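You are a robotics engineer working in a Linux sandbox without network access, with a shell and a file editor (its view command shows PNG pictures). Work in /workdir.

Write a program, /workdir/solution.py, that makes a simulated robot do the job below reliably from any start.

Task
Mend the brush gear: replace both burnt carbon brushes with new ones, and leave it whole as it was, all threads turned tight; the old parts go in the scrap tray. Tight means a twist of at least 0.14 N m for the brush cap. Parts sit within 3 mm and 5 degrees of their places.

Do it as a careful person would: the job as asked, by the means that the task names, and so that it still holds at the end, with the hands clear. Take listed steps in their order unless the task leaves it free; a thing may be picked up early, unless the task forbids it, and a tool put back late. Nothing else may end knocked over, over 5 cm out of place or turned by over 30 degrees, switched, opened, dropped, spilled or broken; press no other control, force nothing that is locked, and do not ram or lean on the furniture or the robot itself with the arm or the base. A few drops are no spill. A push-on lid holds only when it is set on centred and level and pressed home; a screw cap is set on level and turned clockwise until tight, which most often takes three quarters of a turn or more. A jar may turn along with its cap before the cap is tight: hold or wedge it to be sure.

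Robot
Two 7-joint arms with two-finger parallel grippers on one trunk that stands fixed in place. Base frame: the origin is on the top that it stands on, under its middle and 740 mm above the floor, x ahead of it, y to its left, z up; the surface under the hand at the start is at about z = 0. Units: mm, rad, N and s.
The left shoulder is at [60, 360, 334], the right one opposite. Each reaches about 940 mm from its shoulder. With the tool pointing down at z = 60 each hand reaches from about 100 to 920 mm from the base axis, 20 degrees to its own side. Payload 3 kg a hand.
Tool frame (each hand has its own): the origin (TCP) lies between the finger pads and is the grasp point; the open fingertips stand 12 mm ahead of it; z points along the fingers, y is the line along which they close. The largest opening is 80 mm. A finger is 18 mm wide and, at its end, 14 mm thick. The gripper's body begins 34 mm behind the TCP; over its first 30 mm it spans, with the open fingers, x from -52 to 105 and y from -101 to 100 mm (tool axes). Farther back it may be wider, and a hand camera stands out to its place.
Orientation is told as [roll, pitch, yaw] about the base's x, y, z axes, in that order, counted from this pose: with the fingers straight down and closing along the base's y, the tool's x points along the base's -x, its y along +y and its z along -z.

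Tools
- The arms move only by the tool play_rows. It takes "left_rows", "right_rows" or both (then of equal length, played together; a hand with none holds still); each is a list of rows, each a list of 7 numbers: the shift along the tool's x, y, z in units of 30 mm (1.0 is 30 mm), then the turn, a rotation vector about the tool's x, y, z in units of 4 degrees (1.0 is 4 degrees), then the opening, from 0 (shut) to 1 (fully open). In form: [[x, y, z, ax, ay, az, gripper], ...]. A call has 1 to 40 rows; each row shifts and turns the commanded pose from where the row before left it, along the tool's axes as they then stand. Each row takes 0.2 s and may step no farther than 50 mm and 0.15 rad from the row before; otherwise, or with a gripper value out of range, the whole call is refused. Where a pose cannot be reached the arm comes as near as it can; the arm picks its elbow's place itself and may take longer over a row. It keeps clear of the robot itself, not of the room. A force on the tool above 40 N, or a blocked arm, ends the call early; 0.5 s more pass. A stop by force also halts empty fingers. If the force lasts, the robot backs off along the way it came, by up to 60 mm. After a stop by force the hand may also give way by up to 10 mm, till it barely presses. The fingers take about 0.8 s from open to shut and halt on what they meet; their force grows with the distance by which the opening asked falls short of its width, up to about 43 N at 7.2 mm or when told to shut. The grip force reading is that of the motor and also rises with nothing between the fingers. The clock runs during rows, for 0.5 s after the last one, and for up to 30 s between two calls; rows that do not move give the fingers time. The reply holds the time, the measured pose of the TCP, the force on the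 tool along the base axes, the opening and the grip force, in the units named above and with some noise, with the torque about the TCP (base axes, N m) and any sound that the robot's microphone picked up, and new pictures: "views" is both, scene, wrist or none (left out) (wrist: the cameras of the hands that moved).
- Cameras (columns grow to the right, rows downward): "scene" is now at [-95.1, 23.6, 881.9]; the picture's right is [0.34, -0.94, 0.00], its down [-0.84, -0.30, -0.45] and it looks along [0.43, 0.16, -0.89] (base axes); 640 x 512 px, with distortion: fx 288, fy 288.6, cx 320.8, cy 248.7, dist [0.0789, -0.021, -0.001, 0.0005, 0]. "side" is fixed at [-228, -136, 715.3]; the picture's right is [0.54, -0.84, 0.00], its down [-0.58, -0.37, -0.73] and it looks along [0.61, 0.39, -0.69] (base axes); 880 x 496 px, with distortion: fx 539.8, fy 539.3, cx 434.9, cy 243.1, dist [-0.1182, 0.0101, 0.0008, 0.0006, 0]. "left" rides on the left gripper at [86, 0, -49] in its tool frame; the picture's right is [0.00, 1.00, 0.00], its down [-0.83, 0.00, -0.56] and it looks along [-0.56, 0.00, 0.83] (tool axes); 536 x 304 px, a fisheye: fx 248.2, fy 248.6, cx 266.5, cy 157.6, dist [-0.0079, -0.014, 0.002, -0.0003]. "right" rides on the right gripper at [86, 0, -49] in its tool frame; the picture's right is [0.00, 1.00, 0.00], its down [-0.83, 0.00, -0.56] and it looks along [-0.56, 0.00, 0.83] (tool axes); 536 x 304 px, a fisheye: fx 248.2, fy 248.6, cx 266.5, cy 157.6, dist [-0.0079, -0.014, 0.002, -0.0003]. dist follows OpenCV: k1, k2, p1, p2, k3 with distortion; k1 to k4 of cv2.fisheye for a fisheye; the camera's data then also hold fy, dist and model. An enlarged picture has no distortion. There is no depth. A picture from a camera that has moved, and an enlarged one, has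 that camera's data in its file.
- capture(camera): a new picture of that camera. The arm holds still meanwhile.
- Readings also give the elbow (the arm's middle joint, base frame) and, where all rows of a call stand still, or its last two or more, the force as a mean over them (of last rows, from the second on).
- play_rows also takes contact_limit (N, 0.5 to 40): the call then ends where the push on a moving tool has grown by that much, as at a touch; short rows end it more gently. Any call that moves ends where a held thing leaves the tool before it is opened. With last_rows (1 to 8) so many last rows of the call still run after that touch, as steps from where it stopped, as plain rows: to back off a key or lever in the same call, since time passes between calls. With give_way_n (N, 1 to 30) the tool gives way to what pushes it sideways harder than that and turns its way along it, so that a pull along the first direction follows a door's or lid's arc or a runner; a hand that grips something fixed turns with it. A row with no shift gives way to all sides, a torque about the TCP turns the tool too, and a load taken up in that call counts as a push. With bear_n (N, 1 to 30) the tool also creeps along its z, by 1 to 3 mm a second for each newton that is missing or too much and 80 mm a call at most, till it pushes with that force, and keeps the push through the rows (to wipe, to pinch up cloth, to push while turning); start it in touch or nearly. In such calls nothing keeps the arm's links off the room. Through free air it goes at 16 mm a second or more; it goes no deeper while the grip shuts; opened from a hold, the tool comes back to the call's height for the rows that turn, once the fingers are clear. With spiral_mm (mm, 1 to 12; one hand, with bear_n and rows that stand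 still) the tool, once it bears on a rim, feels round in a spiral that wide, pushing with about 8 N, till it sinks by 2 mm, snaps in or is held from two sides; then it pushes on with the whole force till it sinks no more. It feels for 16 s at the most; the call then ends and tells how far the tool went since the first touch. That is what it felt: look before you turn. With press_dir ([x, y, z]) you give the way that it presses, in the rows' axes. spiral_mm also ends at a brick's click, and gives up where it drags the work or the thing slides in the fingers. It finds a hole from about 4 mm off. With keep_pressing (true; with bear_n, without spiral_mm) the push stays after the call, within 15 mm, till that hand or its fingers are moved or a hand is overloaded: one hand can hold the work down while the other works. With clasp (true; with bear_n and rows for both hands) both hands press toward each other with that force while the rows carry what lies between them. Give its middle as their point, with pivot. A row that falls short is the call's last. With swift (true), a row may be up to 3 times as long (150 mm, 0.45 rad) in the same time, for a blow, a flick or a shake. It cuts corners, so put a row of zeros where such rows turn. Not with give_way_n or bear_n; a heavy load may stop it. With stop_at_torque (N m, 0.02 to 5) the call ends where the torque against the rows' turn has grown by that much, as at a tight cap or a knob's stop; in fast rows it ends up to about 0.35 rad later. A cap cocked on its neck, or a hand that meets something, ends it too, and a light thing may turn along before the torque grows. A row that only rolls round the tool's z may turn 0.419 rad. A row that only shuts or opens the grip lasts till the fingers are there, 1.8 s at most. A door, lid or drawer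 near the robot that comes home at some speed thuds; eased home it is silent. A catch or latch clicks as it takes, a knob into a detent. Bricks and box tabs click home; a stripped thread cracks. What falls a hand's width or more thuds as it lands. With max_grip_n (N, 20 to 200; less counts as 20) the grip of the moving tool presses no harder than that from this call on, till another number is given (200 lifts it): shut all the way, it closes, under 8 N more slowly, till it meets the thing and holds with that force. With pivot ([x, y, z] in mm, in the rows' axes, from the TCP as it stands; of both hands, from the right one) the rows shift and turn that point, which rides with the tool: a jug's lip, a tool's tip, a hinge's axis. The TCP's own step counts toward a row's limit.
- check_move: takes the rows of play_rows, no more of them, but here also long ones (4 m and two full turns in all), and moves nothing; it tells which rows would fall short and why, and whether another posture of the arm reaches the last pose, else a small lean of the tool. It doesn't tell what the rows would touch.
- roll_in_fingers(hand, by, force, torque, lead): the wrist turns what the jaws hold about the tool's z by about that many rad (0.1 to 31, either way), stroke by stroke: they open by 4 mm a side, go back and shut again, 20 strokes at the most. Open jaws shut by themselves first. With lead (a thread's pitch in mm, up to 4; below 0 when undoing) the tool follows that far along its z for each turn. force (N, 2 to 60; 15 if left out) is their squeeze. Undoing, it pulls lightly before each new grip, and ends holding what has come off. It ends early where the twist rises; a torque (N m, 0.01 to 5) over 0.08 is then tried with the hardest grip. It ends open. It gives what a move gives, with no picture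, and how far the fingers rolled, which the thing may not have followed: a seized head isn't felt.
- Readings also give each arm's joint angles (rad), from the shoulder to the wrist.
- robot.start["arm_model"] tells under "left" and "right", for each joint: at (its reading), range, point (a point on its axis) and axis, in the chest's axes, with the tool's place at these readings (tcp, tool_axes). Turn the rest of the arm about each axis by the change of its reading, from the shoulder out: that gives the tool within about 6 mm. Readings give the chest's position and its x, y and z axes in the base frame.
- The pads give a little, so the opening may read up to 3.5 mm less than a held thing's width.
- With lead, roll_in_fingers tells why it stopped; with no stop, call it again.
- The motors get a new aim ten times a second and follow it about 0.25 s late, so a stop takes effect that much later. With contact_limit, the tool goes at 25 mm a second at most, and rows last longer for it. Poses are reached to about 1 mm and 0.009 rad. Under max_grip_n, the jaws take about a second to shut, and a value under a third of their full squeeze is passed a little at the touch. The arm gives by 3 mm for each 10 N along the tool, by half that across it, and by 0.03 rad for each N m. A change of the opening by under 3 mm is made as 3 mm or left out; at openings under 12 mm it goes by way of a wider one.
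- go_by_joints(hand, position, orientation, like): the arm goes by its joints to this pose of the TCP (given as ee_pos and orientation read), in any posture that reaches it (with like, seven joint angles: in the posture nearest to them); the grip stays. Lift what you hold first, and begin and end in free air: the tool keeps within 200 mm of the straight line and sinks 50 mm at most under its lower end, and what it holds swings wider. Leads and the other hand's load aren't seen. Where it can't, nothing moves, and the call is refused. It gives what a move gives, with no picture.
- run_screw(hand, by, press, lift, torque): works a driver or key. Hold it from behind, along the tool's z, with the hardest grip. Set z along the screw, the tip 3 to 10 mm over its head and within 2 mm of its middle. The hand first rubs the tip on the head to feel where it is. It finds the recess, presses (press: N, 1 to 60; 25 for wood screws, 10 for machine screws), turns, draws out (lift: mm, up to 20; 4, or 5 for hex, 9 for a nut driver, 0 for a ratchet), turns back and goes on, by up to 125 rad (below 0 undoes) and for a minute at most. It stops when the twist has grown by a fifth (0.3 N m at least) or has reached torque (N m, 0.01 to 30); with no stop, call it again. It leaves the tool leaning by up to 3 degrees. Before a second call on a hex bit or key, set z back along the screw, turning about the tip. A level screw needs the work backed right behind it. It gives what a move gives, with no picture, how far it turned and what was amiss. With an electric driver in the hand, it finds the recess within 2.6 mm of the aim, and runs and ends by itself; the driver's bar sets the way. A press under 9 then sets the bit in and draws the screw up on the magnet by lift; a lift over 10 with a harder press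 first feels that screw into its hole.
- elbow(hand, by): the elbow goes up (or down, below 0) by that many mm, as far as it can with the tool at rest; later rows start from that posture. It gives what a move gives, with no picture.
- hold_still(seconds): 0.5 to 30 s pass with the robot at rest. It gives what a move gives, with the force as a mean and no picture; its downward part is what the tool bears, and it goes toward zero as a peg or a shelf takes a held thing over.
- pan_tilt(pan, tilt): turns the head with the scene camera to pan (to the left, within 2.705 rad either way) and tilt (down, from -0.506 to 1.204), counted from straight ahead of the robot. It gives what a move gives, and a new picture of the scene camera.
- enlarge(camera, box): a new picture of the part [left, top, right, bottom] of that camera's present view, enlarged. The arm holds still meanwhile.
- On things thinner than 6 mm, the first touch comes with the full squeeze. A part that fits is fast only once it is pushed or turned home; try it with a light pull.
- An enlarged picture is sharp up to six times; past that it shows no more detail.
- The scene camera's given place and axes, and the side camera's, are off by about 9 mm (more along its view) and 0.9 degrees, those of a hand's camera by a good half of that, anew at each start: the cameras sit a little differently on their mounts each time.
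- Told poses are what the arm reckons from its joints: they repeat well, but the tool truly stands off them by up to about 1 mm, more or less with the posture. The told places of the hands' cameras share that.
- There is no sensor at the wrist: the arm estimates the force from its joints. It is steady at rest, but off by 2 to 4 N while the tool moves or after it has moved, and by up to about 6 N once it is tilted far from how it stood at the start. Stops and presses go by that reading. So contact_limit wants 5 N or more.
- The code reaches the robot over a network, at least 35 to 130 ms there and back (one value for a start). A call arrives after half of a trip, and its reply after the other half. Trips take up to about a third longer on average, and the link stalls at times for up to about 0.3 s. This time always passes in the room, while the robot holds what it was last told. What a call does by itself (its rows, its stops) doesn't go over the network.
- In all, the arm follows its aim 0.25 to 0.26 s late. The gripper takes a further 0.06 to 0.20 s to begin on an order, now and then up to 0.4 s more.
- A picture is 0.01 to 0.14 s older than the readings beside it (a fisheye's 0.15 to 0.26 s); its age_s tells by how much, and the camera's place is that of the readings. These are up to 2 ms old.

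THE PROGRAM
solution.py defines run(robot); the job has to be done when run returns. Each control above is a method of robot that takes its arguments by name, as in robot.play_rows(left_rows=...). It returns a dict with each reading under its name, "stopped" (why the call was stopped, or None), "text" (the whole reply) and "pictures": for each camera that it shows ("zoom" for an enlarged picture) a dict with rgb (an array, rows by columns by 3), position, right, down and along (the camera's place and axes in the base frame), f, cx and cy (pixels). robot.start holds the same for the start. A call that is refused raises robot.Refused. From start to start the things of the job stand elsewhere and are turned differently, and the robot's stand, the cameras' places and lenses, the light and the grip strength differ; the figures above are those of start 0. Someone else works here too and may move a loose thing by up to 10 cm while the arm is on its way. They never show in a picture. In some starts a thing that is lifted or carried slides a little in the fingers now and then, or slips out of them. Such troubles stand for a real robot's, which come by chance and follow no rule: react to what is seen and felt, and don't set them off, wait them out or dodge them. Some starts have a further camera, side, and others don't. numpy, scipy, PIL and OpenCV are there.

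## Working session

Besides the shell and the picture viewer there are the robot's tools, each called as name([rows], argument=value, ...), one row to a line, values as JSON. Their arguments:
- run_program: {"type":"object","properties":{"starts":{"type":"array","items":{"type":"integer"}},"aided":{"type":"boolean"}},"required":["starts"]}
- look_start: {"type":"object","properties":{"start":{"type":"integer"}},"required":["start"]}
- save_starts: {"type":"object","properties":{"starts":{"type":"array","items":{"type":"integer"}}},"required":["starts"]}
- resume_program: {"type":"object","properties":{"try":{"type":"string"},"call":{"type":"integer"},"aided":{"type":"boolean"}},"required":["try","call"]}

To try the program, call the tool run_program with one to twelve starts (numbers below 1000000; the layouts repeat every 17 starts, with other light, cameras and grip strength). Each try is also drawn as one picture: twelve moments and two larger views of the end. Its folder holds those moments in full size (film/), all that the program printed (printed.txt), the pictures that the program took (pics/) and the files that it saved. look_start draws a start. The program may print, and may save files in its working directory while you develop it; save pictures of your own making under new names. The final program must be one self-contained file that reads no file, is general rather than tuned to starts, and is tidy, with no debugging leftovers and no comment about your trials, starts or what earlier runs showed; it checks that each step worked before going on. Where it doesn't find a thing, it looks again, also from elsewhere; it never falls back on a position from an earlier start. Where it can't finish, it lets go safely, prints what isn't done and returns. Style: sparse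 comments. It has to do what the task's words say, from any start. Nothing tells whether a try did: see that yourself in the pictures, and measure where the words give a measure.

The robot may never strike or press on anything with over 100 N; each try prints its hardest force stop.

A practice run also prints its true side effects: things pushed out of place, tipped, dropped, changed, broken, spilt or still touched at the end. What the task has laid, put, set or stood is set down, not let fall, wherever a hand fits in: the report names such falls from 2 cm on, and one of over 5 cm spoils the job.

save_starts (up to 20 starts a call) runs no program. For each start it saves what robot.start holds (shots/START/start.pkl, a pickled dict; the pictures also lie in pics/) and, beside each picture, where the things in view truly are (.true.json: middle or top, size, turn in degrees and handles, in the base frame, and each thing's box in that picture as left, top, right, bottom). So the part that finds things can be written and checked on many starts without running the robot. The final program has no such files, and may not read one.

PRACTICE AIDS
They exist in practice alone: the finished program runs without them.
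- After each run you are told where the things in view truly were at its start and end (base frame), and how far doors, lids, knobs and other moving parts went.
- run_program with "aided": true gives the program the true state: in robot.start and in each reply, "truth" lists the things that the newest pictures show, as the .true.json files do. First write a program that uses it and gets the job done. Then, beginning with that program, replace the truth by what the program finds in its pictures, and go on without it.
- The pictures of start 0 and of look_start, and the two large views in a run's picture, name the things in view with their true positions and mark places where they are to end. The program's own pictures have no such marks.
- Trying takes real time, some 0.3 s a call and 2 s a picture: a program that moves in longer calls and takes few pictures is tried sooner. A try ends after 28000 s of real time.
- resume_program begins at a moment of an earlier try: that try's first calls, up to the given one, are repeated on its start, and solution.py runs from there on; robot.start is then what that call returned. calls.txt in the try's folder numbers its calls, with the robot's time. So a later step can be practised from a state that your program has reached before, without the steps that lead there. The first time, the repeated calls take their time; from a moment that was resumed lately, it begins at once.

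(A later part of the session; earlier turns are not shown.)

```bash
cd /workdir; cat dev/job.py
```

```text
STROKE, TIGHT, GENTLE_GRIP = rad(270), 0.3, 28


class Job(Handler):
    def __init__(self, robot):
        super().__init__(robot)
        self.guard = self.tray = None
        self.caps, self.burnt, self.new = [], [], []

    def steps(self):
        yield "finding the parts", self.survey
        yield "laying out the new brushes", self.lay_out
        yield "taking off the guard", lambda: self.take_off(self.guard)
        for verb, step in (("unscrewing cap", lambda k: self.take_off(self.caps[k])), ("scrapping burnt brush", self.scrap),
                           ("fitting new brush", self.fit_brush), ("screwing on cap", self.screw_on)):
            for k in (0, 1):
                yield f"{verb} {k + 1}", functools.partial(step, k)
        yield "putting the guard back", self.put_on_guard
        yield "taking the hand away", lambda: self.travel(self.arm.goal(self.room.gear([0, 0, 260]), self.arm.here[3]))

    def park_left_arm(self):
        left = Arm(self.robot, "left")
        left.reach(*[np.r_[left.shoulder + 480 * vec(math.cos(a), math.sin(a)), 480, a, 0] for a in np.radians([30, 70, 110])],
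                   within=40)
        a = rad(152)
        with contextlib.suppress(self.robot.Refused):
            self.robot.go_by_joints(hand="left", position=[*(left.shoulder + 520 * vec(math.cos(a), math.sin(a))), 480],
                                    orientation=[0, 0, a], like=[-a, 0.1, 0, 1.5, 0, 1.4, 0])

    def spot(self):
        """Rough pose of the gear, from the head's camera."""
        for pan in (None, 0.0, 0.7, -0.5):
            if pan is not None:
                self.robot.pan_tilt(pan=pan, tilt=1.1)
            gear = spot_gear(View(self.robot.enlarge(camera="scene", box=[120, 60, 520, 420])["pictures"]["zoom"]))
            if gear is not None:
                return gear
        raise Trouble("the brush gear cannot be seen")

    def survey(self):
        arm = self.arm
        self.park_left_arm()
        arm.reach(shifted(arm.here, UP * max(0, 340 - arm.at.p[2])))
        rough = self.spot()
        views = self.shots(rough, APPROACH)
        ring = self.shots(rough, RING)
        views += self.shots(rough, BEYOND)
        gear = calibrate(ring, views, arm.mount, rough)
        if gear is None:
            raise Trouble("the brush gear cannot be made out")
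        views += ring
        room = self.room = Room(gear, table_tint(ring), arm.shoulder)
        self.guard = room.add(GUARD, *[gear.moved(GUARD_SEAT * UP)] * 2)
        self.caps, self.burnt = ([room.add(kind, seat, seat) for seat in (holder.moved(z * UP) for holder in room.holders)]
                                 for kind, z in ((CAP, CAP_SEAT), (BURNT, BRUSH_SEAT)))
        trace_pose("gear", self, GUARD, gear)
        for view in views:
            room.carve(view)
        for stations in ([], FURTHER):
            more = self.shots(gear, stations)
            views += more
            for view in more:
                room.carve(view)
            if self.tray is None:
                for pose in self.pick_out(views, TRAY, gear([120, 60, 0]), 400, 1):
                    self.tray = room.add(TRAY, pose)
                    room.bound[over(TRAY.shape[0], pose, room.cells, 7)] = 0
                    room.trim_leaflet()
            self.new += [room.add(NEW, pose) for pose in self.pick_out(views, NEW, gear([80, 80, 0]), 420, 2 - len(self.new))]
            if self.tray and len(self.new) == 2:
                break
        else:
            raise Trouble("the scrap tray and two new brushes cannot all be found")
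        for view in views:
            room.carve(view)
        # A brush behind the gear is fitted first, while the hand has most room there.
        self.new.sort(key=lambda brush: gear.local(brush.pose.p)[1])
        for thing in [self.tray] + self.new:
            trace_pose("seen", self, thing.kind, thing.pose)

    def lay_out(self):
        """Moves the new brushes that lie to roomy places, while the table and the tray are still empty."""
        def move(brush):
            if not upright(brush.pose) and self.pick_up(brush):
                self.park(self.square_grips, self.as_held())

        for brush in self.new:
            self.insist(brush, functools.partial(move, brush))

    def seat_seen(self, thing, freedom):
        """The pose of a thing on its seat as a look shows it, or None."""
        box = thing.pose(thing.kind.corners)
        views = self.room.prepare([self.look(box.mean(0), thing.kind.size + 20)], thing)
        pose, share = max((fit(views, thing.kind.shape, thing.pose.moved(z * UP), freedom, 3) for z in (0, 4, 8)),
                          key=lambda found: found[1])
        trace_sits(self, thing, pose, share, rate(views, thing.kind, pose)[0])
        return pose if share > 0.4 else None

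    def sits(self, thing, felt):
        """Whether a thing is down on its seat: as a look shows it, or failing that as it was felt."""
        pose = self.seat_seen(thing, SEATED)
        return felt if pose is None else pose.p[2] < thing.seat.p[2] + 2.5

    def pull(self, thing):
        """Grips a thing on its seat and, if it is a cap, unscrews it."""
        arm, kind = self.arm, thing.kind
        yaw = arm.mid_yaw(thing.pose.p) - STROKE / 2 if kind is CAP else self.room.gear.yaw + HALF / 2 * (kind is not GUARD)
        arm.opening = kind.widths[kind is GUARD] + 20
        self.travel(backed(arm.goal(thing.pose([0, 0, kind.hold]), yaw), HOVER))
        seen = self.seat_seen(thing, vec(2, 2, 0.3, 0, 0, 0))
        if seen is not None and np.linalg.norm(seen.p - thing.pose.p) < 4:
            thing.pose = thing.pose.moved((seen.p - thing.pose.p) * [1, 1, 0])
            thing.seat = thing.seat.moved((seen.p - thing.seat.p) * [1, 1, 0])
        self.seize(thing, arm.goal(thing.pose([0, 0, kind.hold]), yaw))
        if kind is CAP:
            self.unscrew(loose=arm.at.p[2] > thing.seat.p[2] + CAP.hold + 4.5)

    def unscrew(self, loose):
        arm, start = self.arm, self.arm.here[3]
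        for stroke in range(16):
            if stroke or not loose:
                arm.roll(-STROKE, CAP_LEAD)
            if stroke >= 3 or loose:
                at = arm.here
                if not arm.go(shifted(at, 7 * UP), step=1.2, contact_limit=12) and arm.at.p[2] > at[2] + 5:
                    return
                arm.go(at)
            arm.open(46)
            arm.roll(arm.here[3] - start)
            arm.shut(*CAP.widths)
        self.let_go(arm.width)
        raise Trouble("a cap does not come off")

    def take_off(self, thing):
        def attempt():
            if thing.seated:
                self.pull(thing)
            elif self.room.on_plate(thing.pose(thing.kind.corners), 5).any():
                self.fetch(thing, rad(35))
            if self.held:
                self.park(self.square_grips)

        self.insist(thing, attempt)

    def in_tray(self, thing):
        return over(TRAY.shape[0], self.tray.pose, thing.pose(thing.kind.corners), 4).all()

    def scrap(self, k):
        brush, was_set_down = self.burnt[k], []

        def attempt():
            if brush.seated:
                self.pull(brush)
            elif was_set_down and self.in_tray(brush) or not self.pick_up_squarely(brush):
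                if self.in_tray(brush):
                    return
                raise Trouble("the hand cannot get at a burnt brush")
            self.check_tray()
            best = vec((-26, 26)[k], 0, TRAY_FLOOR)
            places = grid(-39, 40, -13, 14, 13, TRAY_FLOOR).reshape(-1, 3)
            self.park(None, self.as_held(), [(3 * math.dist(at, best), self.tray.pose(at)) for at in places])
            was_set_down.append(True)
            brush.pose = self.glance(BURNT, brush.pose, 9, brush) or self.miss(brush)

        self.insist(brush, attempt)
        brush.seat = None

    def miss(self, thing):
        raise Lost(f"a {thing.kind.name} is not where it was set down")

    def check_tray(self):
        """Looks at the tray from above; if it has been moved, finds it and what is in it again."""
        tray, was = self.tray, self.tray.pose
        inside = [brush for brush in self.burnt if brush.pose and self.in_tray(brush)]
        self.travel(self.arm.goal(was([0, 0, 150]), self.arm.here[3]))
        seen = self.glance(TRAY, was, 16, tray)
        if seen is None:
            self.find(tray)
        else:
            tray.pose = seen
        for brush in inside:
            brush.pose = tray.pose * was.inv() * brush.pose

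    def mount(self, thing, attempt, lean=0.0):
        """Fetches a thing and tries to seat it; after a miss it is set down and taken anew."""
        def persist():
            for _ in range(5):
                if thing.seated:
                    self.pull(thing)
                    self.park(self.square_grips)
                self.fetch(thing, lean)
                if attempt():
                    return
                trace_note("MISS", thing.kind.name)
                if self.held:
                    self.park(self.square_grips)
            raise Trouble(f"a {thing.kind.name} does not go home")

        self.insist(thing, persist)

    def fit_brush(self, k):
        arm, brush, holder = self.arm, self.new[k], self.room.holders[k]
        brush.seat = holder.moved(BRUSH_SEAT * UP)

        def push_in():
            seat = max((brush.seat * flat(0, 0, 0, turn) for turn in (0, HALF)),
                       key=lambda pose: arm.roll_margin(self.goal_for(pose)))
            view = self.hover(seat, 54)
            if view is None:
                return False
            slot, share = fit([view], HOLDER, holder, vec(2, 2, 0, 0, 0, 0), 2)
            trace_holder(self, k, slot, share)
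            goal = self.goal_for(seat.moved((slot.p - holder.p) * (share > 0.5)))
            arm.go(shifted(goal, 43 * UP), step=10)
            arm.go(shifted(goal, 34 * UP), step=5, contact_limit=8)
            arm.go(shifted(goal, -2 * UP), step=2, contact_limit=6)
            if arm.at.p[2] > goal[2] + 3:
                arm.play(arm.still(2), bear_n=10, spiral_mm=3, press_dir=(-UP @ arm.axes).tolist())
            if arm.at.p[2] > goal[2] + 6:
                return False
            felt, brush.pose = arm.at.p[2] < goal[2] + 3, brush.seat
            self.let_go(arm.width)
            return self.sits(brush, felt)

        self.mount(brush, push_in, rad(25))

    def screw_on(self, k):
        arm, cap = self.arm, self.caps[k]
        seat = cap.seat
        start = arm.mid_yaw(seat.p) + STROKE / 2

        def set_on():
            turned = Pose(seat.p, rot_z(start - self.goal_for(seat)[3]) @ seat.R)
            if self.hover(turned, 42) is None:
                return False
            goal = self.goal_for(turned)
            if not arm.go(shifted(goal, 28 * UP), step=5, contact_limit=8):
                arm.go(shifted(goal, 4 * UP), step=2, contact_limit=5)
            if arm.at.p[2] > goal[2] + 13:
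                return False
            cap.pose = seat
            turns = self.tighten(seat, start)
            self.let_go(CAP.widths[0] - 9)
            return turns is not None and self.sits(cap, turns > 2.3)

        self.mount(cap, set_on)

    def tighten(self, seat, start):
        """Turns a cap till the twist stops it twice running; returns how many turns it took, or None."""
        arm, stops, turned = self.arm, 0, 0.0
        for _ in range(14):
            arm.shut(*CAP.widths, GENTLE_GRIP)
            stopped = arm.roll(STROKE, 0, 0.41 if turned < 2 and not stops else 0.2, bear_n=5, stop_at_torque=TIGHT)
            turn = start - arm.here[3]
            turned += turn / FULL
            stops = 0 if "torque" not in str(stopped) else stops + 1 if turn < rad(35) else 1
            arm.open(46)
            if stops > 1:
                trace_note("turned", turned)
                return turned
            arm.roll(-turn)
            arm.go(np.r_[seat([0, 0, CAP.hold + max(0, 8.5 - CAP_LEAD * turned)]), start, 0])
        return None

    def put_on_guard(self):
        arm, guard = self.arm, self.guard

        def press_on():
            if self.hover(guard.seat, 54) is None:
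                return False
            goal = self.goal_for(guard.seat)
            arm.go(shifted(goal, 44 * UP), step=10)
            if arm.go(shifted(goal, 10 * UP), step=5, contact_limit=8):
                return False
            arm.go(shifted(goal, -6 * UP), step=1.5, contact_limit=8)
            for force in (18, 26, 30, 30):
                if "snap" not in arm.reply["text"]:
                    arm.play(arm.still(8), bear_n=force)
            if "snap" not in arm.reply["text"]:
                return False
            guard.pose = guard.seat
            self.let_go(arm.width, 70)
            return self.sits(guard, True)

        self.mount(guard, press_on)


def run(robot):
    job = Job(robot)
    steps = list(job.steps())
    for done, (name, step) in enumerate(steps):
        trace_step(job, name)
        try:
            step()
        except Exception as why:
            trace_error()
            job.give_up()
            print(f"Stopped: {why}. Not done: {', '.join(name for name, _ in steps[done:])}.")
            return
    trace_step(job, "end")
```

```bash
cd /workdir; ls runs | tail -40; cat redo.sh; cat resume.sh; cat build.sh; cat final.py; cat dev/ed.py; tail -30 dev/dbg.py
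```

```text
068_start162
068_start163
068_start164
068_start165
068_start166
068_start167
068_start168
068_start169
069_start163
070_start163
071_start165
072_start167
073_start168
074_start165
075_start170
075_start171
075_start172
075_start173
075_start174
075_start175
075_start176
075_start177
075_start178
075_start179
075_start180
075_start181
076_start174
077_start174
078_start174
079_start174
080_start182
080_start183
080_start184
080_start185
080_start186
080_start187
080_start188
080_start189
080_start190
080_start191
# redo.sh RUN [n]: program that takes up a run at its last (nth last) loss; prints the call to resume at
cd /workdir; cat > tmp/redo.py <<Y
def run(robot):
    STRESS['p'] = {}
    recs = records('$1')
    at = [i for i, r in enumerate(recs) if r['what'] == 'lost'][-${2:-1}]
    step = [r for r in recs[:at] if r['what'] == 'step'][-1]
    job = rebuild(robot, '$1', recs[at], int('$1'.split('start')[1]) % 17)
    k = [i for i, (n, p) in enumerate(recs[at]['things']) if p is None and n == recs[at]['kind']][0]
    thing = job.room.things[k]
    thing.pose = Pose(job.arm.at.p, np.eye(3))
    try:
        job.find(thing)
        trace_step(job, step['name'])
        dict(job.steps())[step['name']]()
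        print('done', step['name'], job.arm.reply['time'])
    except Exception as e:
        trace_error(); print('failed', e)
Y
bash resume.sh tmp/redo.py
python - <<Y
import pickle
recs=[]
with open('/workdir/runs/$1/keep.pkl','rb') as f:
    try:
        while 1: recs.append(pickle.load(f))
    except EOFError: pass
d=[r for r in recs if r['what']=='lost'][-${2:-1}]; print('call',d['call'],d['kind'])
Y
# resume.sh FILE : dev build + a Job rebuilt from a keep.pkl, for resume_program
cd /workdir; cat dev/{geo,fit,shapes,coarse,calib,sight,room,arm,dbg,hand,job}.py > solution.py; cat >> solution.py <<'Y'

import pickle
class Proxy(Counting):
    def __init__(self, robot, layout):
        self._r = robot
        s = pickle.load(open(f'/workdir/shots/{layout}/start.pkl', 'rb'))
        self.start = {**s, **robot.capture(camera='right'), **robot.hold_still(seconds=0.5)}
        self.start['pictures'] = robot.capture(camera='right')['pictures']
def records(run):
    recs = []
    with open(f'/workdir/runs/{run}/keep.pkl', 'rb') as f:
        try:
            while 1: recs.append(pickle.load(f))
        except EOFError: pass
    return recs
def rebuild(robot, run, d, layout):
    recs = records(run)
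    step = d
    if isinstance(d, str): d = [r for r in recs if r['what'] == 'step' and r['name'] == step][0]
    job = Job(Proxy(robot, layout))
    job.arm.mount[:] = d['mount']; job.arm.opening = min(80.0, job.arm.width)
    room = job.room = Room(Pose(*d['gear']), d['tint'], job.arm.shoulder)
    room.bound = [r for r in recs if 'bound' in r and r['call'] <= d['call']][-1]['bound'].astype(np.float32)
    kinds = {k.name: k for k in (GUARD, CAP, NEW, BURNT, TRAY)}
    ts = [room.add(kinds[n], p and Pose(*p)) for n, p in d['things']]
    job.guard, job.caps, job.burnt, job.tray, job.new = ts[0], ts[1:3], ts[3:5], ts[5], ts[6:8]
    first = [r for r in recs if 'bound' in r][0]['things'][6:8]
    if room.gear.local(first[0][1][0])[1] > room.gear.local(first[1][1][0])[1]: job.new.reverse()
    job.guard.seat = room.gear.moved(GUARD_SEAT * UP)
    for k in (0, 1):
        job.caps[k].seat = room.holders[k].moved(CAP_SEAT * UP)
        if job.new[k].pose and job.new[k].pose.p[2] > 70: job.new[k].seat = job.new[k].pose
        if not job.burnt[k].pose or job.burnt[k].pose.p[2] > 70: job.burnt[k].seat = room.holders[k].moved(BRUSH_SEAT * UP)
    STRESS.update(job=job, step='resumed')
    return job
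Y
cat $1 >> solution.py; python -m py_compile solution.py
cd /workdir; cat dev/{geo,fit,shapes,coarse,calib,sight,room,arm,dbg,hand,job,dbg_end}.py > solution.py; python -m pyflakes solution.py 2>/dev/null || python -m py_compile solution.py
python dev/lint.py
# builds the final solution.py from the dev parts, without the hooks
import re,ast
src=''.join(open(f'/workdir/dev/{f}.py').read() for f in 'geo fit shapes coarse calib sight room arm hand job'.split())
def sub(a,b):
    global src
    assert src.count(a)==1,(a,src.count(a)); src=src.replace(a,b)
sub('''        for thing in [self.tray] + self.new:
            trace_pose("seen", self, thing.kind, thing.pose)
''','')
sub('except Lost as why:','except Lost:')
sub('''        self.force = vec(*reply[self.side + "_force"])
        self.torque = vec(*reply[self.side + "_wrist_torque"])
''','')
src=re.sub(r'(?m)^ *trace\w*\(.*\n','',src)
assert 'trace' not in src
head='''"""Replaces the two carbon brushes of a brush gear with the right hand, guided by its camera and by feel."""
'''
src=head+src
ast.parse(src)
open('/workdir/solution.py','w').write(src)
print(len(src.splitlines()),'lines; longest',max(map(len,src.splitlines())))
def sub(f,a,b,n=1):
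    p=f'/workdir/dev/{f.removesuffix(".py")}.py'; s=open(p).read()
    assert s.count(a)>=1, (f,a[:60])
    assert n!=1 or s.count(a)==1, ('many',f,a[:60])
    open(p,'w').write(s.replace(a,b))
def between(f,a,b,new):
    p=f'/workdir/dev/{f.removesuffix(".py")}.py'; s=open(p).read()
    i=s.index(a); j=s.index(b,i) if b else len(s)
    open(p,'w').write(s[:i]+new+s[j:])
            job.slanted_grips = lambda t: [(0, job.arm.goal(grip_point(t, t.kind.hold, rad(48)), t.pose.yaw + s * HALF / 2, rad(48))) for s in (-1, 1)] if upright(t.pose) else real(t)
        elif name[-1] == '2':
            job.slanted_grips = lambda t: [(0, job.arm.goal(g[:3], g[3] + HALF * lying(t.pose), g[4])) for c, g in real(t)]
        for _ in range(5):
            if upright(thing.pose) or name[-1] == '2' and lying(thing.pose):
                job.insist(thing, lambda: job.turn_up(thing))
        log('NOTE TEST TIPPED', pstr(thing.pose)); print('test tipped', name, pstr(thing.pose))
    except Trouble as why:
        trace_error(); print('test tip failed', why)
        if job.held: job.park(None, job.as_held())
    job.__dict__.pop('slanted_grips', None)


def _lane(job):
    b = job.new[0]
    job.insist(b, lambda: job.fetch(b, rad(25)))
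    g = job.arm.goal(job.room.gear([_rng.uniform(-40, 50), _rng.uniform(-100, -85), 60]), rad(-45 + _rng.uniform(-15, 15)), rad(22))
    lift = max(0, 6 - job.room.gauge(30, job.load, margin=-1)(g))
    job.travel(shifted(g, 60 * UP)); job.arm.go(shifted(g, lift * UP), step=5, contact_limit=8)
    log('NOTE TEST LANE', g, lift); print('test lane', job.room.gear.local(g[:3]).round(), round(lift))
    job.arm.open(36); job.arm.play(job.arm.still(3))
    job.arm.go(shifted(job.arm.here, 80 * UP))
    job.find(b)
    print('lane local', job.room.gear.local(b.pose.p).round())


Arm.play = _stress
STRESS['lane'] = False
STRESS['tip'] = False
STRESS['p'] = {'guard': 0.7, 'brush cap': 0.4, 'new brush': 0.4, 'burnt brush': 0.25}
```

```bash
cd /workdir; tail -60 runs/080_start190/log.txt | cut -c1-260; echo; tail -30 runs/080_start187/log.txt | cut -c1-260
```

```text
  t456.8 n0 p[232.6  36.1 200.2] y22.7 p-0.4 w80.0 f[ 1.5 -0.1 -1. ] tz0.04 e[  57. -314.  657.] j0.5,0.1,0.7 SHUN
    short [([108.0, 45.0, 44.0], 23, 0)] row 3 (row 3: the arm would meet the robot's body; short by 42.0 mm and 0.0 rad; no clear posture reaches the last pose from here; it does with the tool turned by [-0.244, 0.105, 0.0] rad about the base axes)
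    short [([108.0, 45.0, 44.0], 23, 0)] row 5 (row 5: the arm would meet the robot's body; short by 42.0 mm and 0.0 rad; no clear posture reaches the last pose from here; it does with the tool turned by [-0.244, 0.105, 0.0] rad about the base axes)
    short [([108.0, 45.0, 44.0], 293, 0)] row 9 (row 9: the arm would meet the robot's body; short by 25.0 mm and 0.0 rad; no clear posture reaches the last pose from here; it does with the tool turned by [-0.105, 0.244, 0.0] rad about the base axes)
    short [([108.0, 45.0, 44.0], 293, 0)] row 9, 10, 11 (row 9: joint 1, 2 at its end (1 is at the shoulder); short by 28.0 mm and 0.0 rad; no clear posture reaches the last pose from here; it does with the tool turned by [-0.105, 0.244, 0.0] rad about the bas
  t459.4 n6 p[232.3  36.4 200. ] y70.3 p-0.3 w80.0 f[ 0.1  0.8 -1.5] tz-0.03 e[  61. -316.  658.] j0.4,0.1,0.7 
  t461.2 n6 p[232.4  36.2 200.7] y117.9 p-0.3 w80.0 f[-1.4 -0.5 -1.3] tz-0.04 e[  64. -317.  658.] j0.3,0.1,0.7 
  t462.9 n5 p[232.6  36.1 200.3] y157.6 p-0.2 w80.0 f[-0.4 -0.1 -0.2] tz0.07 e[  67. -317.  658.] j0.3,0.1,0.7 
  t464.6 n5 p[232.4  36.1 199.9] y197.3 p-0.1 w80.0 f[-0.6 -0.1 -0.8] tz-0.01 e[  68. -318.  658.] j0.2,0.0,0.7 
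  t466.2 n5 p[232.7  36.1 199.8] y237.0 p-0.1 w80.0 f[ 0.   0.  -0.3] tz0.06 e[  70. -318.  658.] j0.2,0.0,0.7 
  t468.0 n5 p[232.6  35.8 200.3] y276.7 p-0.0 w80.0 f[ 0.   1.5 -1.4] tz0.08 e[  84. -325.  658.] j-0.2,-0.0,0.7 
  t469.9 n5 p[232.6  35.8 200. ] y292.6 p0.0 w80.0 f[ 0.3 -0.1 -0.8] tz0.0 e[ 162. -359.  644.] j-1.2,-0.4,0.7 
  t476.3 n0 p[211.5  41.3 167.1] y283.2 p-5.4 w80.0 f[-1.6  0.2 -0.9] tz-0.07 e[ 333. -376.  513.] j1.5,-0.9,1.2 SHUN the right forearm leant on something, up to 42 N stopped (right hand): the arm was blocked (forearm on something outside)
    short [([108.0, 45.0, 44.0], 293, 0)] row 3 (row 3: the arm would meet the robot's body; short by 27.0 mm and 0.0 rad; no clear posture reaches the last pose from here; it does with the tool turned by [-0.105, 0.244, 0.0] rad about the base axes)
    short [([108.0, 45.0, 44.0], 293, 0)] row 6 (row 6: the arm would meet the robot's body; short by 27.0 mm and 0.0 rad; no clear posture reaches the last pose from here; it does with the tool turned by [-0.105, 0.244, 0.0] rad about the base axes)
Traceback (most recent call last):
  File "solution.py", line 1930, in run
    step()
    ~~~~^^
  File "solution.py", line 1861, in fit_brush
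    self.mount(brush, push_in, rad(25))
    ~~~~~~~~~~^^^^^^^^^^^^^^^^^^^^^^^^^
  File "solution.py", line 1835, in mount
    self.insist(thing, persist)
    ~~~~~~~~~~~^^^^^^^^^^^^^^^^
  File "solution.py", line 1614, in insist
    return action()
  File "solution.py", line 1827, in persist
    self.fetch(thing, lean)
    ~~~~~~~~~~^^^^^^^^^^^^^
  File "solution.py", line 1602, in fetch
    if not (self.pick_up(thing) if upright(thing.pose) else self.turn_up(thing)):
            ~~~~~~~~~~~~^^^^^^^
  File "solution.py", line 1565, in pick_up
    if self.take(thing, grips):
       ~~~~~~~~~^^^^^^^^^^^^^^
  File "solution.py", line 1401, in take
    if not self.follow(path):
           ~~~~~~~~~~~^^^^^^
  File "solution.py", line 1210, in follow
    self.arm.reach(*path, within=within)
    ~~~~~~~~~~~~~~^^^^^^^^^^^^^^^^^^^^^^
  File "solution.py", line 889, in reach
    if stopped := self.play(stretch):
                  ~~~~~~~~~^^^^^^^^^
  File "solution.py", line 1080, in _stress
    return _play(self, rows, **options)
  File "solution.py", line 840, in play
    stopped = self.read(self.robot.play_rows(**{self.side + "_rows": part}, **options))["stopped"]
                        ~~~~~~~~~~~~~~~~~~~~^^^^^^^^^^^^^^^^^^^^^^^^^^^^^^^^^^^^^^^^^^
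  File "solution.py", line 1054, in call
    r = f(**k)
Refused: row 1 steps farther than a row can; nothing moved

  t479.4 n1 p[211.4  41.2 167.1] y283.2 p-5.4 w80.0 f[-1.5 -1.7 -0.6] tz-0.16 e[ 191. -314.  630.] j1.4,-0.2,0.9 

  t326.0 n7 p[482.6 209.   17.2] y50.5 p-0.0 w36.2 f[-0.6  0.2  0. ] tz0.17 e[215. -98. 452.] j-0.2,0.2,0.7 {'contact_limit': 12}
  t327.4 n2 p[482.6 208.9  17.1] y50.5 p-0.0 w19.6 f[-0.5  0.1  0. ] tz0.18 e[215. -98. 452.] j-0.2,0.2,0.8 {'max_grip_n': 200}
  t329.5 n7 p[482.3 208.5  54.1] y50.5 p-0.0 w19.4 f[ 0.2  1.2 -1.1] tz0.04 e[ 207. -104.  475.] j-0.2,0.2,0.8 
  t331.0 n4 p[482.9 208.7 151.4] y50.5 p-0.0 w19.4 f[ 0.1  1.4 -0.6] tz0.15 e[ 193. -129.  523.] j-0.2,0.2,0.9 
  t332.4 n4 p[455.8 192.8 150.9] y50.5 p-0.0 w19.4 f[ 0.5  1.2 -0.8] tz0.2 e[ 179. -141.  545.] j-0.2,0.2,0.9 
GLANCE 215 scrap tray [455.2 192.8   0. ] yaw150.7 z[  0.   0. 100.] -> [455.  193.4   0. ] yaw150.8 z[  0.   0. 100.] 0.84 
Traceback (most recent call last):
  File "solution.py", line 1930, in run
    step()
    ~~~~^^
  File "solution.py", line 1801, in scrap
    self.insist(brush, attempt)
    ~~~~~~~~~~~^^^^^^^^^^^^^^^^
  File "solution.py", line 1614, in insist
    return action()
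  File "solution.py", line 1797, in attempt
    self.park(None, self.as_held(), [(3 * math.dist(at, best), self.tray.pose(at)) for at in places])
    ~~~~~~~~~^^^^^^^^^^^^^^^^^^^^^^^^^^^^^^^^^^^^^^^^^^^^^^^^^^^^^^^^^^^^^^^^^^^^^^^^^^^^^^^^^^^^^^^^
  File "solution.py", line 1536, in park
    raise Trouble(f"there is no room to set a {self.held.kind.name} down")
<run_path>.Trouble: there is no room to set a burnt brush down

  t338.9 n5 p[275.2 269.7 150.7] y30.5 p0.3 w19.4 f[-0.8  2.1 -2.3] tz0.17 e[ 107. -123.  554.] j-0.2,0.2,0.8 
  t340.5 n5 p[276.3 269.3  40.8] y30.5 p0.3 w19.4 f[ 0.6 -0.7 -1.3] tz0.03 e[115. -84. 500.] j-0.2,0.3,0.7 
  t341.9 n4 p[275.9 268.8  25.4] y30.5 p0.3 w19.4 f[ 0.  -0.8 -1.2] tz0.07 e[117. -79. 491.] j-0.2,0.3,0.6 {'contact_limit': 8}
  t344.6 n17 p[275.5 268.5  13. ] y30.5 p0.3 w19.4 f[ 0.5 -0.3  1.1] tz0.14 e[118. -76. 484.] j-0.2,0.3,0.6 {'contact_limit': 6} stopped in row 11 (right hand): the force on the tool changed by as much as was asked
  t345.6 n1 p[275.5 268.5  12.9] y30.5 p0.3 w37.4 f[ 0.4 -0.4  0.7] tz0.14 e[118. -76. 484.] j-0.2,0.3,0.6 
  t346.7 n2 p[275.5 268.5  52.9] y30.5 p0.3 w37.4 f[-0.5  1.5  0.2] tz0.18 e[115. -89. 508.] j-0.2,0.2,0.7 
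  t347.9 n1 p[275.4 268.4  52.8] y30.5 p0.3 w55.4 f[-0.3  1.4  0.4] tz0.18 e[115. -89. 508.] j-0.2,0.2,0.7 
  t350.7 n11 p[275.2 268.8 260. ] y30.5 p0.3 w55.4 f[-0.7  0.9 -0.5] tz0.04 e[ 100. -158.  588.] j-0.3,0.1,1.1 
```

```bash
cd /workdir; grep -n "p5[0-9]\.\|p4[89]\." runs/079_start174/log.txt | cut -c1-200 | head -20; echo; grep -n "leant\|blocked" runs/080_start188/log.txt | cut -c1-260; cat dev/room.py
```

```text
49:  t365.6 n5 p[267.6 252.6 160.5] y5.8 p59.0 w61.6 f[ 3.  -3.3  0.3] tz-0.75 e[ 264. -133.  451.] j0.4,0.5,1.6 
50:  t368.4 n5 p[232.1 307.6  80.8] y5.8 p59.0 w61.6 f[ 2.5 -5.2 -0.6] tz-0.9 e[230. -82. 361.] j0.3,0.6,1.6 
51:  t369.8 n4 p[213.3 333.7  59.8] y5.8 p59.0 w61.6 f[ 3.3 -4.6 -0.5] tz-0.79 e[200. -72. 272.] j0.3,0.6,1.8  right hand out of reach, approached as far as the arm can: row 3 (row 3: the arm is stret
52:  t372.3 n2 p[212.  334.7  50.1] y5.8 p59.0 w61.6 f[ 2.7 -4.1  0.7] tz-0.77 e[199. -72. 269.] j0.3,0.5,1.7 
53:  t373.1 n2 p[212.  334.7  50.2] y5.8 p59.0 w61.6 f[ 2.6 -4.1  0.7] tz-0.77 e[199. -72. 269.] j0.3,0.5,1.7  right hand out of reach, approached as far as the arm can: row 1 (row 1: the arm is stret
55:  t375.2 n4 p[196.4 334.1  40.5] y5.9 p59.0 w61.6 f[ 3.1 -4.6  0.8] tz-0.84 e[206. -70. 302.] j0.3,0.5,1.6 {'contact_limit': 12}
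56:  t377.2 n7 p[170.9 332.7  24.8] y5.9 p59.0 w61.6 f[ 2.7 -5.  -0.6] tz-0.87 e[205. -68. 320.] j0.3,0.5,1.5 {'contact_limit': 12}
57:  t378.6 n2 p[170.9 332.6  24.6] y5.9 p59.0 w37.2 f[ 2.8 -4.9 -0.6] tz-0.85 e[205. -68. 320.] j0.3,0.5,1.5 {'max_grip_n': 200}
59:  t381.3 n9 p[210.9 333.7  49.2] y5.9 p59.0 w37.2 f[ 2.3 -4.7 -1.8] tz-0.77 e[198. -72. 267.] j0.4,0.5,1.7 {'contact_limit': 12}
60:  t405.1 n6 p[196.6 313.4  53.3] y5.9 p58.7 w37.2 f[ 3.7 -4.6 -1. ] tz-0.87 e[250. -95. 349.] j0.7,0.2,1.5 
61:  t406.1 n2 p[196.2 309.1  52.2] y5.9 p58.7 w37.2 f[ 4.  -4.4 -1.3] tz-0.72 e[253. -97. 354.] j0.6,0.2,1.5 
62:  t407.5 n4 p[196.7 309.8  36.3] y5.9 p58.7 w37.2 f[ 2.4 -4.  -0.5] tz-0.73 e[250. -94. 341.] j0.6,0.2,1.5 {'contact_limit': 8}
63:  t410.3 n16 p[196.1 310.4  24.8] y5.9 p58.7 w37.2 f[ 2.7 -4.2  0.8] tz-0.76 e[246. -92. 330.] j0.6,0.2,1.5 {'contact_limit': 6} stopped in row 11 (right hand): the force on the tool changed by as 
64:  t411.3 n1 p[196.1 310.4  24.7] y5.9 p58.7 w56.1 f[ 2.8 -3.9 -0.1] tz-0.76 e[246. -92. 330.] j0.6,0.2,1.5 
65:  t412.5 n3 p[226.9 312.8  43.3] y5.9 p58.7 w56.1 f[ 3.5 -4.1  0. ] tz-0.85 e[243. -90. 317.] j0.6,0.2,1.6 
66:  t413.9 n1 p[227.  312.8  43.3] y5.9 p58.7 w0.0 f[ 3.4 -4.1  0.1] tz-0.86 e[243. -90. 317.] j0.6,0.2,1.6 
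70:  t416.2 n5 p[227.1 312.7 201.1] y5.9 p58.7 w0.0 f[ 5.  -3.3  0.2] tz-0.69 e[ 256. -113.  419.] j0.7,0.3,1.6 

431:  t600.9 n6 p[ 36.9 196.2  87.7] y292.6 p59.1 w50.3 f[-0.7  1.6  2.8] tz0.19 e[ 369. -254.  339.] j1.1,-2.9,0.4  the right forearm leant on something, up to 73 N stopped in row 6 (right hand): the force on the tool passed its limit at 40 N (the readings ar
432:  t602.3 n4 p[ 38.8 196.3 157.2] y292.6 p59.1 w50.3 f[0.4 0.8 0.4] tz0.08 e[ 363. -261.  404.] j1.3,-2.7,0.3  the right forearm leant on something, up to 15 N
434:  t605.5 n6 p[ 36.  200.   85.1] y292.7 p58.7 w50.3 f[-3.5  2.6  9.3] tz-0.12 e[ 368. -253.  331.] j1.1,-2.8,0.4  the right forearm leant on something, up to 86 N stopped in row 6 (right hand): the arm was blocked
435:  t607.4 n4 p[ 36.3 199.9 154.3] y292.7 p58.7 w50.3 f[-1.6  1.3  0.9] tz-0.12 e[ 364. -258.  394.] j1.3,-2.7,0.3  the right forearm leant on something, up to 38 N


CELL, TALL, LOW, LEAFLET_SLOPE = 3.0, 400.0, 34.0, 1.85
LEVELS = (300, 260, 220, 190, 160, 130, 110, 90, 75, 60, 50, 40, 32, 25, 18, 12, 6, 0)
PALM = np.array([(x, y, z) for x, z in ((-32, -90), (-28, -60), (-21, -34), (-7, -34), (7, -34), (21, -34), (28, -60), (32, -90))
                 for y in np.linspace(-101, 101, 18)]
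                + [(x, y, z) for x, z in ((-53, -80), (-53, -62), (-53, -44), (-41, -44), (-31, -44), (45, -80), (58, -74),
                                          (72, -62), (84, -50), (96, -48), (105, -57), (112, -68), (108, -84))
                   for y in (-19, -6, 6, 19)]
                + [(r * math.cos(a), r * math.sin(a), z) for r, z in ((60, -115), (60, -150), (60, -185), (60, -230), (60, -280))
                   for a in np.radians(np.arange(0, 360, 15))], float)
WRIST_JOINT = np.array([rot_z(a) @ [88, 0, 0] for a in np.radians(np.arange(0, 360, 20))])
TIP = np.array([(x, y, 12) for x in range(-9, 10, 3) for y in (0, 4, 7, 10, 14)], float)
SHANK = np.array([(x, y, z) for x in range(-10, 11, 4)
                  for y, z in ((4, 2), (14, 2), (4, -7), (16, -7), (9, -16), (20, -16), (24, -25), (28, -33))], float)


def upright(pose):
    return pose.R[2, 2] > 0.7


def lying(pose):
    return abs(pose.R[2, 2]) < 0.7


class Thing:
    """A loose thing: where it rests (None while it is held or lost), and its seat in the gear if it has one."""

    def __init__(self, kind, pose, seat=None):
        self.kind, self.pose, self.seat = kind, pose, seat
        self.moves = self.slides = 0

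    @property
    def seated(self):
        return self.seat is not None and upright(self.pose) and (abs(self.pose.p - self.seat.p) < (6, 6, 15)).all()


class Room:
    """The gear, the loose things of the job, and a bound on the height of everything else."""

    def __init__(self, gear, tint, shoulder):
        self.gear, self.tint, self.shoulder, self.things = gear, tint, shoulder, []
        self.holders = [gear * flat(u, 0, 0, 0) for u in HOLDERS]
        self.cells = grid(-200, 950, -500, 800, CELL, 0)
        # What is not seen counts as tall behind the gear, where the leaflets stand, but not round the arm's own foot.
        behind = (gear.local(self.cells)[..., 1] < PLATE[2]) & (np.linalg.norm(self.cells[..., :2] - shoulder, axis=-1) > 280)
        self.bound = np.where(behind, TALL, LOW).astype(np.float32)
        self.bound[self.on_plate(self.cells, 4)] = 0

    def add(self, kind, pose, seat=None):
        self.things.append(Thing(kind, pose, seat))
        return self.things[-1]

    def on_plate(self, pts, grow=0.0):
        return over(FRAME[0], self.gear, pts, grow)

    def floor(self, pts):
        """The height at which a thing would rest."""
        floor = np.maximum(PLATE_TOP * self.on_plate(pts), DECK_TOP * over(FRAME[1], self.gear, pts))
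        for tray in self.things:
            if tray.kind is TRAY and tray.pose is not None:
                floor = np.maximum(floor, TRAY_FLOOR * over(TRAY.shape[0], tray.pose, pts))
        return floor

    def solids(self, but=None):
        loose = [(t.kind.shape, t.pose) for t in self.things if t.pose is not None and t is not but]
        return [(FRAME, self.gear)] + [(HOLDER, pose) for pose in self.holders] + loose

    def prepare(self, views, but=None):
        """Marks in each view its colours and what the known things hide."""
        for view in views:
            paint(view, self.tint)
            view.depth, view.levels = depth_of(view, self.solids(but)), {}
        return views

    def carve(self, view):
        """Lowers the bound wherever the view sees through to the bare table or to a known thing."""
        free = depth_of(view, self.solids(), 2.5)
        free[free > 9e3] = 0
        small = [(t.kind.shape, t.pose) for t in self.things if t.pose is not None and t.kind.size < 35 and t.pose.p[2] < 40]
        free[bare_table(view, self.tint) | (depth_of(view, small, 5) < 9e3)] = 1e4
        free = cv2.erode(free * view.clear, np.ones((2, 2)))
        cells = np.nonzero(self.bound > 0)
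        pts, low = self.cells[cells], self.bound[cells]
        for z in LEVELS:
            left = np.flatnonzero(low > z)
            at = pts[left] + z * UP
            far = view.pose.local(at)[:, 2]
            low[left[(far > 20) & (far < 900) & (far < sample(free, view.project(at), cv2.INTER_NEAREST))]] = z
        self.bound[cells] = low

    def trim_leaflet(self):
        """Finds the foot of the leaflet that leans back behind the gear, and bounds the heights by its slope."""
        at = self.gear.local(self.cells)[..., :2]
        near = (abs(at - (130, -175)) < (200, 110)).all(-1)
        lines = []
        for a in np.radians(np.arange(-24, 25)):
            back = (at - (130, 0)) @ vec(math.sin(a), -math.cos(a))
            row = (back[near] / CELL).astype(int).clip(0)
            bare = np.bincount(row, self.bound[near] == 0) / np.maximum(np.bincount(row), 100)
            edge = np.correlate(bare, np.r_[np.full(4, 1 / 4), np.full(8, -1 / 8)])
            lines.append((edge.max(), back - (edge.argmax() + 4) * CELL))
        edge, back = max(lines, key=lambda line: line[0])
        if edge > 0.6:
            card = np.where(at[..., 0] < 340, np.maximum(LOW, LEAFLET_SLOPE * (back + 6)), TALL)
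            self.bound = np.minimum(self.bound, card).astype(np.float32)

    def index(self, pts):
        at = np.round((pts[..., :2] - self.cells[0, 0, :2]) / CELL).astype(np.int32)
        return np.clip(at, 0, np.array(self.bound.shape) - 1)

    def heights(self, but=None):
        top = self.bound.copy()
        for shape, pose in self.solids(but):
            for part in shape:
                box, layer = pose(part.corners), np.zeros_like(top)
                cv2.fillConvexPoly(layer, cv2.convexHull(self.index(box)[:, ::-1].astype(np.int32)), float(box[:, 2].max()))
                top = np.maximum(top, layer)
        return top

    def gauge(self, opening, load=None, but=None, margin=0):
        """A function that tells how far the hand and its load are above everything at a goal."""
        top = self.heights(but)
        tips, shanks = (np.vstack([(pts + [0, opening / 2, 0]) * [1, side, 1] for side in (-1, 1)]) for pts in (TIP, SHANK))
        sets = [(tips, margin), (shanks, margin + 3), (PALM, margin + 8)] + ([] if load is None else [(load, margin + 3)])
        sets = [(pts, cv2.dilate(top, disc(grow))) for pts, grow in sets]
        under_arm = cv2.dilate(top, disc(45))

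        def gap(goal):
            pose = tool(goal)
            back = np.r_[self.shoulder - goal[:2], 0] / math.dist(self.shoulder, goal[:2])
            # The wrist's joint faces the elbow, give or take the elbow's drift.
            facing = WRIST_JOINT @ pose.R.T @ (back + 0.75 * UP)
            joint = pose(WRIST + WRIST_JOINT[facing > (0.95 if margin < 0 else 0.6) * facing.max()]) - 60 * UP
            parts = [(pose(pts), under) for pts, under in sets] + [(np.r_[joint, joint + 80 * back + 50 * UP], under_arm)]
            return min((at[:, 2] - under[tuple(self.index(at).T)]).min() for at, under in parts)

        return gap

    def open_places(self):
        """Places on the bare table, and the room round each."""
        room = cv2.distanceTransform((self.heights() < 1).astype(np.uint8), cv2.DIST_L2, 5)[::6, ::6] * CELL
        return self.cells[::6, ::6][room > 0], room[room > 0]


def over(part, pose, pts, grow=0.0):
    at = pose.local(pts)[..., :2]
    return ((at > part.corners.min(0)[:2] - grow) & (at < part.corners.max(0)[:2] + grow)).all(-1)


def disc(radius):
    return cv2.getStructuringElement(cv2.MORPH_ELLIPSE, (2 * round(max(0, radius) / CELL) + 1,) * 2)
```

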